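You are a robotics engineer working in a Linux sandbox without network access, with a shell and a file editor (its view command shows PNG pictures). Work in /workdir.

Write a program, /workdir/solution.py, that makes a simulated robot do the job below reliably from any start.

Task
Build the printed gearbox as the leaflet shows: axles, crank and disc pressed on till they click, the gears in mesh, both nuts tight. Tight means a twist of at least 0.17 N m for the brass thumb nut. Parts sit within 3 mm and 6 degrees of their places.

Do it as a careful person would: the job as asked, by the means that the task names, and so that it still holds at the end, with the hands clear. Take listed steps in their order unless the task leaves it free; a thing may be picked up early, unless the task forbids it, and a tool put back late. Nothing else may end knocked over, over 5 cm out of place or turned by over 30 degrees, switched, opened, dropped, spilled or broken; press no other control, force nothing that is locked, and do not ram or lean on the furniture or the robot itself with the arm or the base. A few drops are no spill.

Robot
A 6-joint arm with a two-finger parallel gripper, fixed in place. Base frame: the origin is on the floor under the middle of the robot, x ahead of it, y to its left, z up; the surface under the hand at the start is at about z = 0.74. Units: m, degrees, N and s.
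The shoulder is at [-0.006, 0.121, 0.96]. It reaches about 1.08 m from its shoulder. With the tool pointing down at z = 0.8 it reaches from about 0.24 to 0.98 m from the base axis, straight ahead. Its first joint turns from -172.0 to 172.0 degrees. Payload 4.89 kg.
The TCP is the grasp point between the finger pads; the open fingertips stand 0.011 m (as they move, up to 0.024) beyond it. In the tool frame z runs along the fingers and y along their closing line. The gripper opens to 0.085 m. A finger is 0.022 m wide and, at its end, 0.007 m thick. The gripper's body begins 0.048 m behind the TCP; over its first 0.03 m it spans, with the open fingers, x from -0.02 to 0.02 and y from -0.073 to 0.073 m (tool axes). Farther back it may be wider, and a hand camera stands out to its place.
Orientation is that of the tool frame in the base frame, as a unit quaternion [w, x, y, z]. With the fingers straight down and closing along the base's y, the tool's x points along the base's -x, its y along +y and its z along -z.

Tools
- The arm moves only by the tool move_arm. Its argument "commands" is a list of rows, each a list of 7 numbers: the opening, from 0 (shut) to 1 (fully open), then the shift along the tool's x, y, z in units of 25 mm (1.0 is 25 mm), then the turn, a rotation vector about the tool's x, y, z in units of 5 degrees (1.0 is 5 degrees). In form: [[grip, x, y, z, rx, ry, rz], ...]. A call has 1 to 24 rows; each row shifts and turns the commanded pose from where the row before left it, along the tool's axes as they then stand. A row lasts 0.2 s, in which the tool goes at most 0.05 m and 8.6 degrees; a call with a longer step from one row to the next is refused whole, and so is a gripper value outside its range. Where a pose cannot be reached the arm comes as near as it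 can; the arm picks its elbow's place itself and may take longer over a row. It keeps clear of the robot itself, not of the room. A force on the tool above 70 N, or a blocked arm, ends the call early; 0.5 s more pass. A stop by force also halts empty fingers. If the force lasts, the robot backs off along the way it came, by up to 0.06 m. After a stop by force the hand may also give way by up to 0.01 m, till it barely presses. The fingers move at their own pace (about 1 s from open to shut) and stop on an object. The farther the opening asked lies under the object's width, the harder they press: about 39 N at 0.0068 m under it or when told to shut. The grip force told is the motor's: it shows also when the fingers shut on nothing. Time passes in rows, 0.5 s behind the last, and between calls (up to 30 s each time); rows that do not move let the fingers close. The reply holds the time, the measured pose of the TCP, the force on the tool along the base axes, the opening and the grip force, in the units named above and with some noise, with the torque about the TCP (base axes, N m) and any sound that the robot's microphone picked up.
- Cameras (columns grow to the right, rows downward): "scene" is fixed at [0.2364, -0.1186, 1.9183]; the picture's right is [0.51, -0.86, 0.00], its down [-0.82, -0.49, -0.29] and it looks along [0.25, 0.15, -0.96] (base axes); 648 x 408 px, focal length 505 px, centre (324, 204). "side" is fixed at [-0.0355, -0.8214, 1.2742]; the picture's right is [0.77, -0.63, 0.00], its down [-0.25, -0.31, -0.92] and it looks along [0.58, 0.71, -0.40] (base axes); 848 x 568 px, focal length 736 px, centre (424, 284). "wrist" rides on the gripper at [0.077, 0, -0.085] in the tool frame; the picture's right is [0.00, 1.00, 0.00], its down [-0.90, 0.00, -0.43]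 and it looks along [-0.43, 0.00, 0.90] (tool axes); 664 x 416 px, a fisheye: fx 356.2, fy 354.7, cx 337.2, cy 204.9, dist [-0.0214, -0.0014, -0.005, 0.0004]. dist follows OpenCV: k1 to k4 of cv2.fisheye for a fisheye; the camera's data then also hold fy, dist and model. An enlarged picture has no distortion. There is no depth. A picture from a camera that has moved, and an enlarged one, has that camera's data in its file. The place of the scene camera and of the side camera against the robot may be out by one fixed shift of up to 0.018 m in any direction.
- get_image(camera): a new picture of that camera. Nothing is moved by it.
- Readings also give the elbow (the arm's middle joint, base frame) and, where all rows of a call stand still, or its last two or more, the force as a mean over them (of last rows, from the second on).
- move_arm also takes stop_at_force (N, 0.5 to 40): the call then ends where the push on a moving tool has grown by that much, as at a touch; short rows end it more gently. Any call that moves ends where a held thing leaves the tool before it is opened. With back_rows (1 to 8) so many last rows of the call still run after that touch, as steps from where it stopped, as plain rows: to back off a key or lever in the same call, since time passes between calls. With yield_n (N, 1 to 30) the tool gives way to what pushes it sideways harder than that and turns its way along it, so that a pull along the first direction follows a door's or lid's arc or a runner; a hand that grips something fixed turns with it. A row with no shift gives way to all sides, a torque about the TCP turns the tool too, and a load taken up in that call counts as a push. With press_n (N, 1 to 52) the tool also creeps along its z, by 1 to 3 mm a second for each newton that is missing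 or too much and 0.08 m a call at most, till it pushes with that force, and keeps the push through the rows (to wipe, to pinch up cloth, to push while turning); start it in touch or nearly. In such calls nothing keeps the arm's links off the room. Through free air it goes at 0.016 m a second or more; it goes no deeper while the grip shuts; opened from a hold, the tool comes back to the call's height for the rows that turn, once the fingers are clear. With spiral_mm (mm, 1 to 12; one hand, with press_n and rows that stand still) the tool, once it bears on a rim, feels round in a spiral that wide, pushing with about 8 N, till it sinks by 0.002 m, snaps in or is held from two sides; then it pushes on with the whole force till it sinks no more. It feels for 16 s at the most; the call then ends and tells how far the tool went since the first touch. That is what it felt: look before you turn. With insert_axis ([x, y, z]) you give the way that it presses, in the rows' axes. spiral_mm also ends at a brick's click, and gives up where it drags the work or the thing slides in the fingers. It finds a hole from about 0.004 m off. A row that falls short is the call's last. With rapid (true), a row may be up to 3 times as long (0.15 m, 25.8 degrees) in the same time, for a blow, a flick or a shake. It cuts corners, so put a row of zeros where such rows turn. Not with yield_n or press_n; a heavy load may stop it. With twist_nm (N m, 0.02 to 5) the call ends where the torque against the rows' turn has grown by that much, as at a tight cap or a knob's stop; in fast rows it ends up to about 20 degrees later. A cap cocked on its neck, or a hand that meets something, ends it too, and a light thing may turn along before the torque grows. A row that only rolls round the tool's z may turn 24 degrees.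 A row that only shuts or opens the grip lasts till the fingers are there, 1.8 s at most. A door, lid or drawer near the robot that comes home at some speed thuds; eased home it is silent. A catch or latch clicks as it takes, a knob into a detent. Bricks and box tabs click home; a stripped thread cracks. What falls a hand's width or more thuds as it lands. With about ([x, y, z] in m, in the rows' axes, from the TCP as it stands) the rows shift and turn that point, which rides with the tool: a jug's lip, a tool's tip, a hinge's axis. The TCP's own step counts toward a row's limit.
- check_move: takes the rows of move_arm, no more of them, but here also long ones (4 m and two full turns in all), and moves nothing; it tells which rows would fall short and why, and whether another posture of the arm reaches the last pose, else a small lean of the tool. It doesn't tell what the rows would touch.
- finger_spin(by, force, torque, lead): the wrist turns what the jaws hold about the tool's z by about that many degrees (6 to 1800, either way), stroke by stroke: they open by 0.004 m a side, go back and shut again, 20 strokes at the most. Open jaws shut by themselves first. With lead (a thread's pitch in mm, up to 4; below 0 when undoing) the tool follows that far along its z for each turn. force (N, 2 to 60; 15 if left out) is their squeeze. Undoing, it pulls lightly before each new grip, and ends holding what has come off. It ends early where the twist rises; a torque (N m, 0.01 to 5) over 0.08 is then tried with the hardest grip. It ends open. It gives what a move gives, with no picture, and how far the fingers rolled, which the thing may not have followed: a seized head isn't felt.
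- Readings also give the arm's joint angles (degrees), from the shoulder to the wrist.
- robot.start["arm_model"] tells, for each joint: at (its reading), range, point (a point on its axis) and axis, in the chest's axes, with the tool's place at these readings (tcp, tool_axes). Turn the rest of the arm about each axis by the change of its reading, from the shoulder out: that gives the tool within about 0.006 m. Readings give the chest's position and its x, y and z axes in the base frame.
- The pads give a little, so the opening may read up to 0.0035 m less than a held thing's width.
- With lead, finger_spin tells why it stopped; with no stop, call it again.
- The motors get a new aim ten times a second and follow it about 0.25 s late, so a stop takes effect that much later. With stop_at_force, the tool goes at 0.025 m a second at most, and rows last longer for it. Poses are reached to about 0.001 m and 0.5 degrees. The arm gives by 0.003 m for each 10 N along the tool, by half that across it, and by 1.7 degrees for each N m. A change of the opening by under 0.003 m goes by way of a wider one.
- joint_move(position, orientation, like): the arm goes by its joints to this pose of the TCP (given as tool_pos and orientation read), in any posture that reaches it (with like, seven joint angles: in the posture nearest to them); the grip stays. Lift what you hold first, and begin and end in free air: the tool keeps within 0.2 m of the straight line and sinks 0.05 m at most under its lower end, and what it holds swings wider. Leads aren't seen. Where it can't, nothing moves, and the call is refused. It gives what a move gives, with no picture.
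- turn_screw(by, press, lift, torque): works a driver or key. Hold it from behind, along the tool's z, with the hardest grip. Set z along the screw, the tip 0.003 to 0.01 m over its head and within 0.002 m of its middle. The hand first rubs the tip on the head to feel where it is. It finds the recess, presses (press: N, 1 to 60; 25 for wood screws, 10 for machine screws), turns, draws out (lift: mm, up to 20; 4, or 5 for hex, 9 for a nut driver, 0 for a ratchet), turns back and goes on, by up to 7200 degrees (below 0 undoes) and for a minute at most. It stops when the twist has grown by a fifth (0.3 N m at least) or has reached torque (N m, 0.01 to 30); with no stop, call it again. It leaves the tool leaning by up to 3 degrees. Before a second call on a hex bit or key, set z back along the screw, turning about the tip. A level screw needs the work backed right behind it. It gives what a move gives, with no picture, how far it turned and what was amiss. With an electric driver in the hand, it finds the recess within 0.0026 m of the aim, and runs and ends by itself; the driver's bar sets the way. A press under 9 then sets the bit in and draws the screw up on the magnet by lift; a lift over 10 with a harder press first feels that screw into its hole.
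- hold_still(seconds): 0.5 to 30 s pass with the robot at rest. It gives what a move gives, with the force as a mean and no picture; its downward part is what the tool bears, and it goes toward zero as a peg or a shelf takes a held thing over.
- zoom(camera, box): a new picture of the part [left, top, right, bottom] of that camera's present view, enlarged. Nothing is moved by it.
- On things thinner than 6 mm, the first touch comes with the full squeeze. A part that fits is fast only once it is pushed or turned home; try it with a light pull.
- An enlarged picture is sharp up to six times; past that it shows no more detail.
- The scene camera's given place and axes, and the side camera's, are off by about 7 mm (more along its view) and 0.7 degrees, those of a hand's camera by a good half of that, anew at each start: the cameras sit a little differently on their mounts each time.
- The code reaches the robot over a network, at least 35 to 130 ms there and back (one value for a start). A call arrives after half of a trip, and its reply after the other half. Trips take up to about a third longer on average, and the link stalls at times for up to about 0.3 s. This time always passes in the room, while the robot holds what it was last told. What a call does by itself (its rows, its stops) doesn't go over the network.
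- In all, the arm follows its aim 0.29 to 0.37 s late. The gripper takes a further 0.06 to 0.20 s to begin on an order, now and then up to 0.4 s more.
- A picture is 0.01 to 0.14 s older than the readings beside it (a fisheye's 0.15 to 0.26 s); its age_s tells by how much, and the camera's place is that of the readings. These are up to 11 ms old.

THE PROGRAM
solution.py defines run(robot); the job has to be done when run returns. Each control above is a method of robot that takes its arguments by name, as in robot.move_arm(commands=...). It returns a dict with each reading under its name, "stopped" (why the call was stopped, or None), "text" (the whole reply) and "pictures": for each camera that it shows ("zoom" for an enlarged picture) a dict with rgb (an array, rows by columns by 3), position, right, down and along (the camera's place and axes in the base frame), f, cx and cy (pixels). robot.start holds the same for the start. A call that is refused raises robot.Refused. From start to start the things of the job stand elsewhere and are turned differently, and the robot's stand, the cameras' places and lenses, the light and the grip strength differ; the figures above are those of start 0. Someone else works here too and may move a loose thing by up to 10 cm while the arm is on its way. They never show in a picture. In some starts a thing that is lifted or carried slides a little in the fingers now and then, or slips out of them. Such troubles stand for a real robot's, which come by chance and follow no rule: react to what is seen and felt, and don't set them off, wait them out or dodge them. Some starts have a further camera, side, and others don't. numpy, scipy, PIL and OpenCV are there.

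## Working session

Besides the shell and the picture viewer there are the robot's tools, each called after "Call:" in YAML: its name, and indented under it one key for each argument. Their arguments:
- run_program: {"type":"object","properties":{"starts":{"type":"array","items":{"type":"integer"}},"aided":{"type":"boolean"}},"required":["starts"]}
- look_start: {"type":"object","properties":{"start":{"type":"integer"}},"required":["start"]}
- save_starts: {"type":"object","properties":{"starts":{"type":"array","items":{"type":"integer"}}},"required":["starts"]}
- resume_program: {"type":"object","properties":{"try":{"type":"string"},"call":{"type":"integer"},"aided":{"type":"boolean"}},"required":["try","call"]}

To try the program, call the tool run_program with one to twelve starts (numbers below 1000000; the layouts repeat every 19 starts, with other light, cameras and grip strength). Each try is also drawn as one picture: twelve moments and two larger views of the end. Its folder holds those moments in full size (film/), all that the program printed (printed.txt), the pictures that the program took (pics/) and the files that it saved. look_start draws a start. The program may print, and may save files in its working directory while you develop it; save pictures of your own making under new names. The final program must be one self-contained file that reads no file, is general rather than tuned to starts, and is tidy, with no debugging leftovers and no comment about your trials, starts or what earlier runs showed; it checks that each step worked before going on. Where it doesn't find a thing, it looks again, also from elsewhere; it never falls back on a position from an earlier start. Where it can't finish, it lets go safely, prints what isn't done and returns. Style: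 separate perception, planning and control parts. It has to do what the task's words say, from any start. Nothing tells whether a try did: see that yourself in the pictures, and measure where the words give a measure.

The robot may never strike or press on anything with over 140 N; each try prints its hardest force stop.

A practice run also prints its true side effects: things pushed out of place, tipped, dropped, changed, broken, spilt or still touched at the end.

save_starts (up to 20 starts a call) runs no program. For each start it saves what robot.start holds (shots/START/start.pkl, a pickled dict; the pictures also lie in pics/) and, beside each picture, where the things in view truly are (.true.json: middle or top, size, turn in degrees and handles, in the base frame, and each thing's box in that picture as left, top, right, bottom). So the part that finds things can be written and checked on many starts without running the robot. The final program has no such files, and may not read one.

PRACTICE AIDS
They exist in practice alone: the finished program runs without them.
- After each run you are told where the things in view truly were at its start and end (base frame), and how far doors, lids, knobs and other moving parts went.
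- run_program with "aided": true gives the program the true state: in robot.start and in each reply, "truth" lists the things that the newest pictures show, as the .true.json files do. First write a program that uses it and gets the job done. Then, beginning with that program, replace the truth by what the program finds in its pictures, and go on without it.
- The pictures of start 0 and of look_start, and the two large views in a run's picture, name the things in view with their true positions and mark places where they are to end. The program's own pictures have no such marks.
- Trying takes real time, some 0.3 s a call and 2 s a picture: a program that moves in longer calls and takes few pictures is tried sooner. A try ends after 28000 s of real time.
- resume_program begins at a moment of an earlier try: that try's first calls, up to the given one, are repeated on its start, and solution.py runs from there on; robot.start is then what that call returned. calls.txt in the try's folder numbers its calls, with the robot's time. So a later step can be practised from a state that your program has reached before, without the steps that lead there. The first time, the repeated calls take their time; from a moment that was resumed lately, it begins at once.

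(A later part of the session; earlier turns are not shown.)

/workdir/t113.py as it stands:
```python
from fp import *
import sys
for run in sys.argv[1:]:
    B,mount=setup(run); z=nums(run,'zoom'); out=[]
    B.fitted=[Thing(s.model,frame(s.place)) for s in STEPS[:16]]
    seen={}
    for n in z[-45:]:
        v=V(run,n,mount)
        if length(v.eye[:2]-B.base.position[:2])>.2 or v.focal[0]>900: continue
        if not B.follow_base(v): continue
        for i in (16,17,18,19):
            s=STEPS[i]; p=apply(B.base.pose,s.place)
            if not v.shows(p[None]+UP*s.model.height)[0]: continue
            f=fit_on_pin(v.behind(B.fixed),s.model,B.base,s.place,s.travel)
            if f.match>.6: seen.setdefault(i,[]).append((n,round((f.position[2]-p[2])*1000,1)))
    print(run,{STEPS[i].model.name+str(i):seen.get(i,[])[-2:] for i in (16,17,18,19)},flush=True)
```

View /workdir/v/b.png

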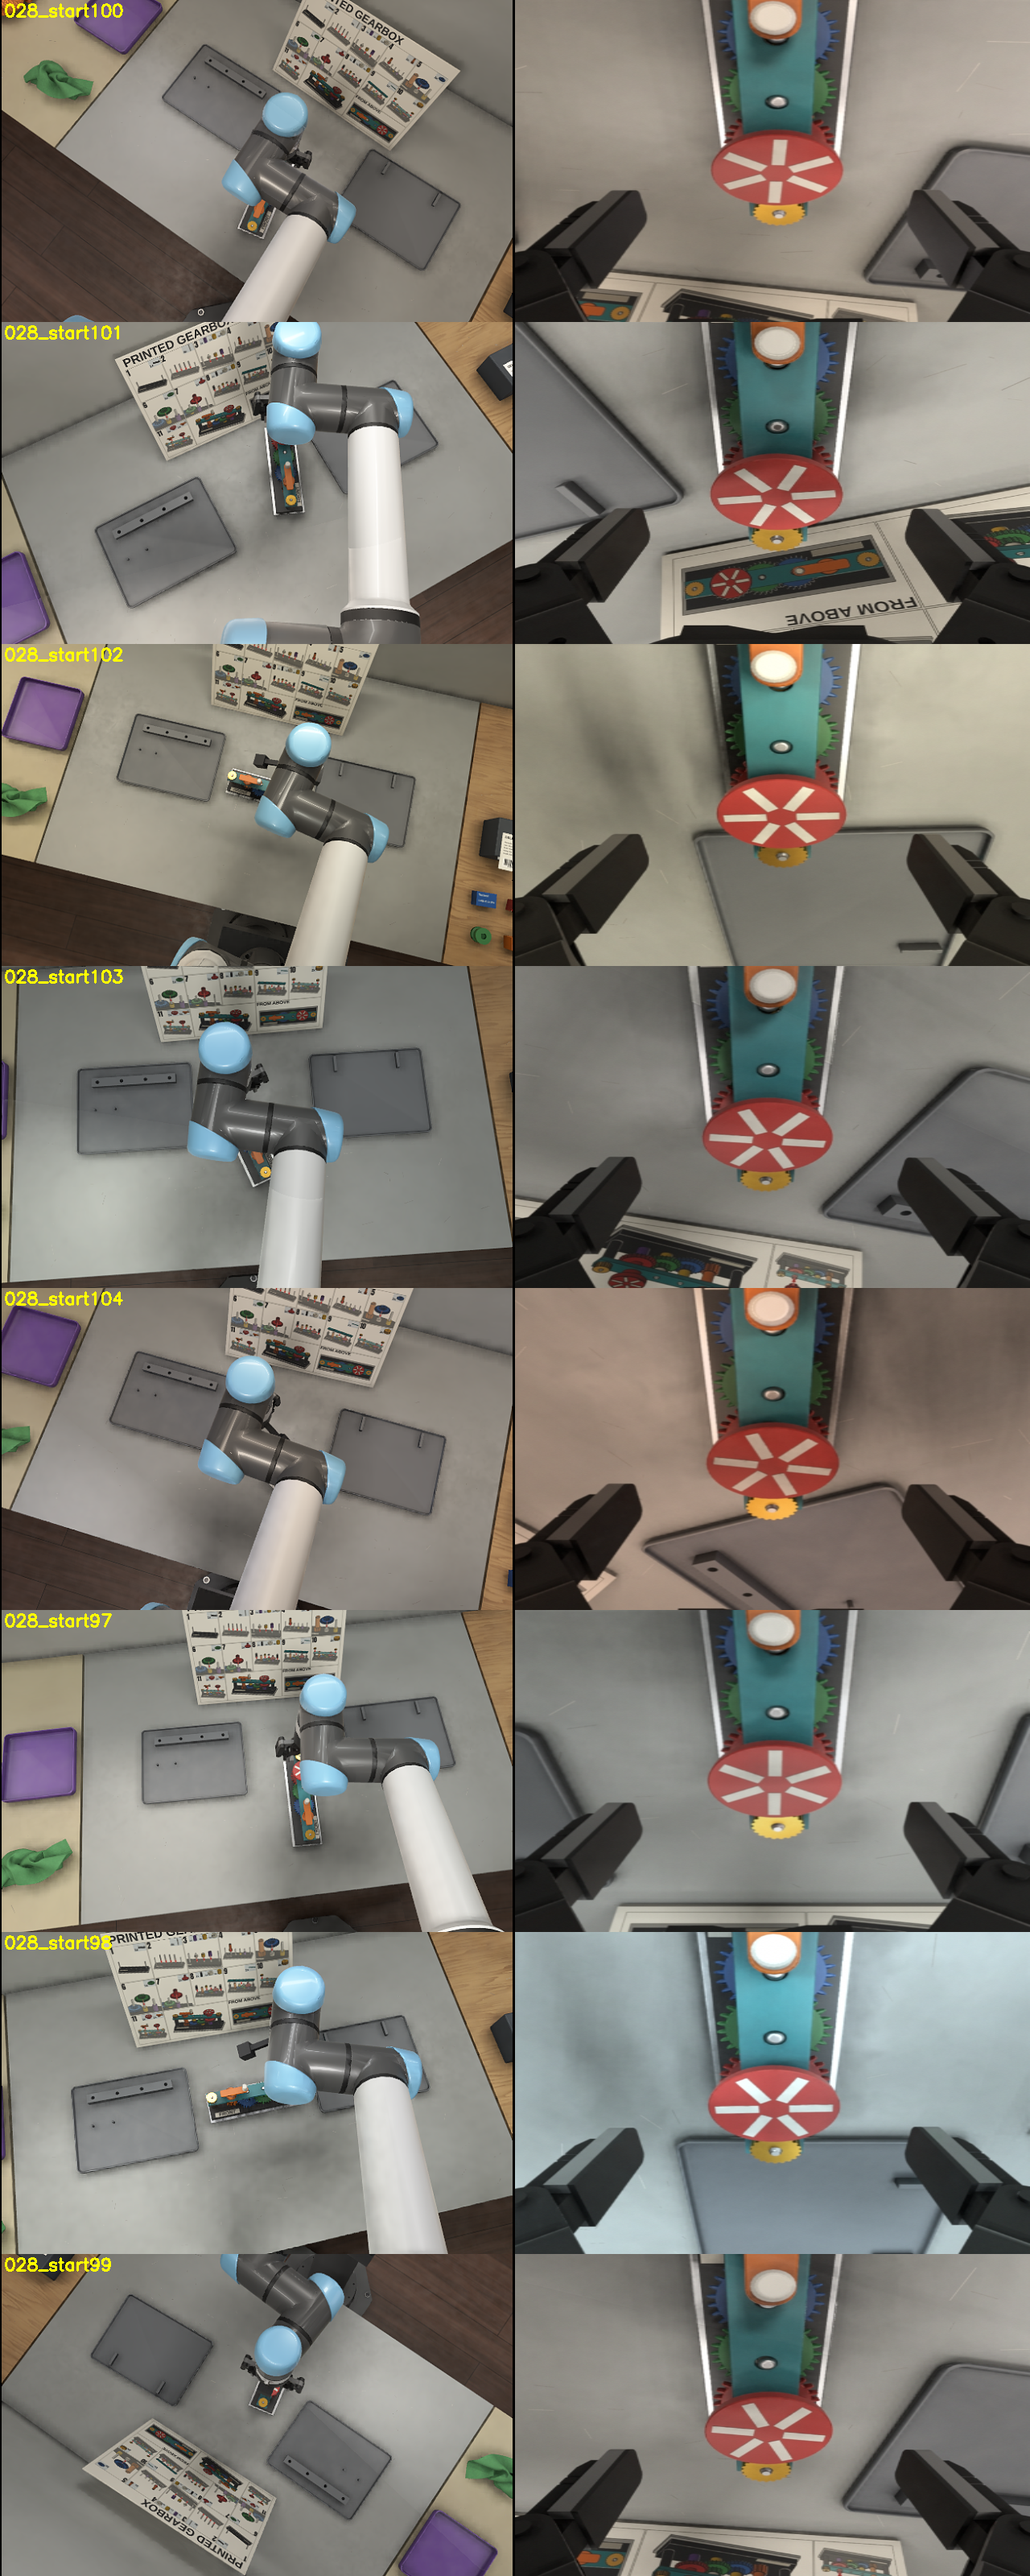

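View /workdir/v/a.png

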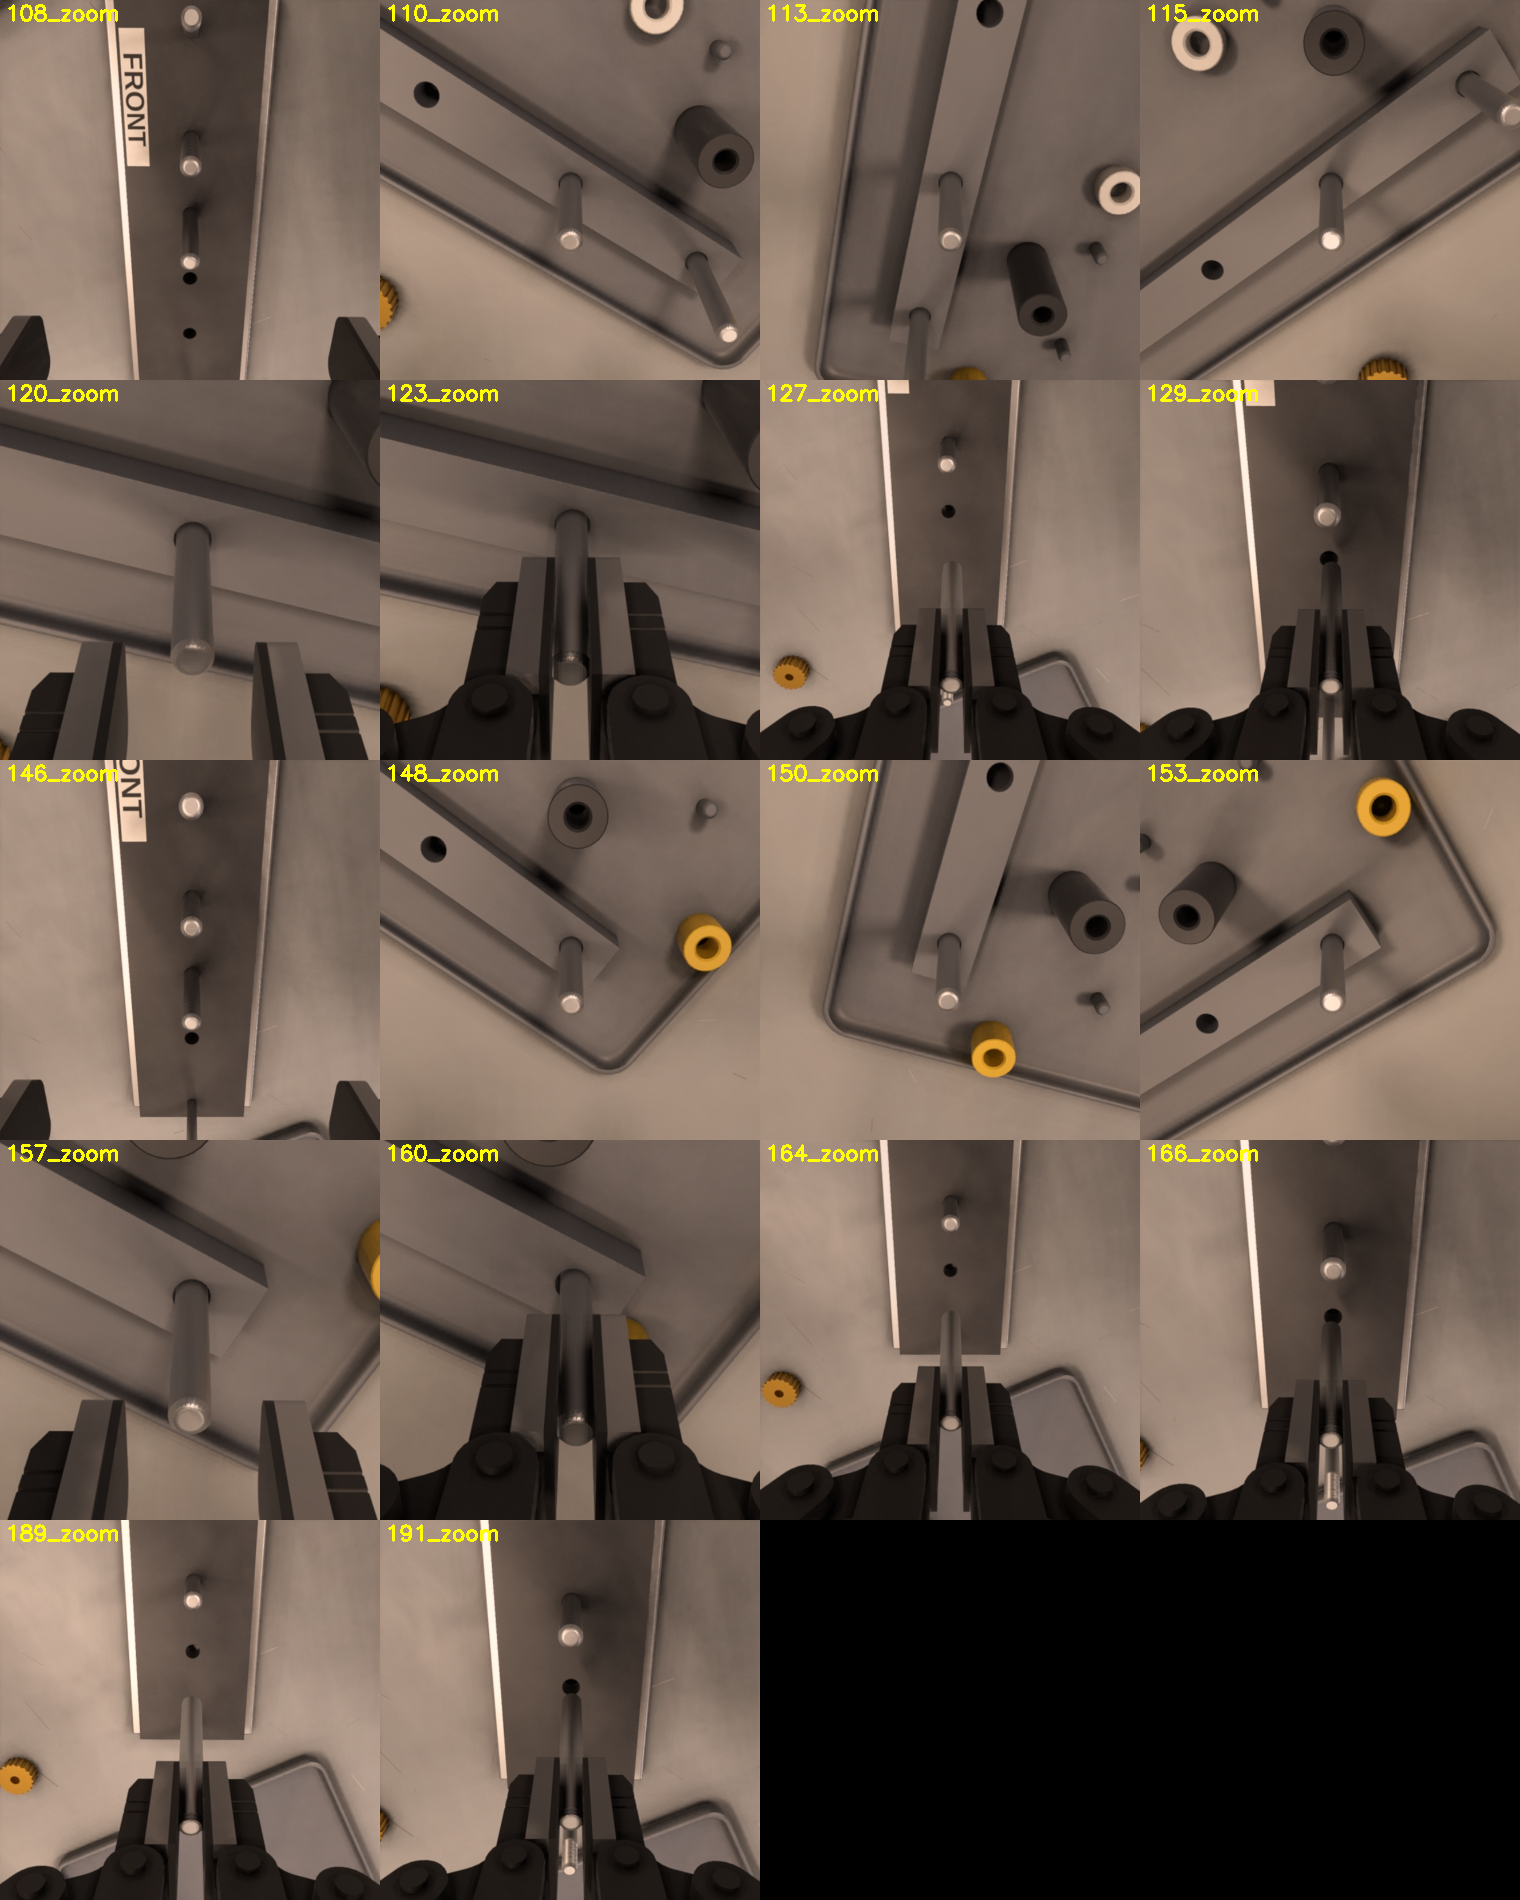

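```bash
cd /workdir && sed -i 's/if f.match>.6: seen.setdefault(i,\[\]).append((n,round((f.position\[2\]-p\[2\])\*1000,1)))/if f.match>.55: seen.setdefault(i,[]).append((n,round(float(f.position[2]-p[2])*1000,1)))/' t113.py
timeout 420 python t113.py 028_start104 028_start100 028_start97 028_start98 > v/m1.txt 2>&1 &
timeout 420 python t113.py 028_start99 028_start101 028_start102 028_start103 > v/m2.txt 2>&1; wait; cat v/m1.txt v/m2.txt
for r in runs/02[678]_*; do cmp -s solution.py $r/solution.py || echo DIFFERS $r; done; grep -n "open(\|pickle\|truth\|imwrite\|print(" solution.py
```

```text
028_start104 {'thumb nut16': [(607, -0.8)], 'thumb nut17': [(639, -0.6), (684, 0.3)], 'crank18': [(662, -0.5)], 'disc19': [(684, -0.1)]}
028_start100 {'thumb nut16': [(658, -2.1), (727, 0.5)], 'thumb nut17': [(715, -0.9), (760, -0.4)], 'crank18': [(736, 0.4)], 'disc19': [(760, 0.1)]}
028_start97 {'thumb nut16': [(567, 0.6), (576, 0.8)], 'thumb nut17': [(554, -0.1), (597, -0.8)], 'crank18': [(576, 1.0)], 'disc19': [(597, -0.9)]}
028_start98 {'thumb nut16': [(552, -0.8)], 'thumb nut17': [(589, 0.2), (635, -0.4)], 'crank18': [(611, 0.2)], 'disc19': [(635, -0.0)]}
028_start99 {'thumb nut16': [(531, -0.0), (589, -0.5)], 'thumb nut17': [(564, -0.8)], 'crank18': [(589, 1.2)], 'disc19': []}
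028_start101 {'thumb nut16': [(582, -1.2)], 'thumb nut17': [(615, -0.8), (686, -0.7)], 'crank18': [(660, 0.7)], 'disc19': [(686, -0.8)]}
028_start102 {'thumb nut16': [(598, -0.1), (652, -1.0)], 'thumb nut17': [(643, -0.8), (677, -1.0)], 'crank18': [(652, 0.3)], 'disc19': [(677, -0.5)]}
028_start103 {'thumb nut16': [(557, -1.0), (604, 0.5)], 'thumb nut17': [(604, -0.1), (634, -0.7)], 'crank18': [(613, 0.2)], 'disc19': [(634, -0.2)]}
2324:                print(f"{step}: {mishap}")
2352:        print(f"Stopped: {trouble}")
2353:    print("Not done: " + ", ".join(map(str, left)) if left else "The gearbox is built.")
```

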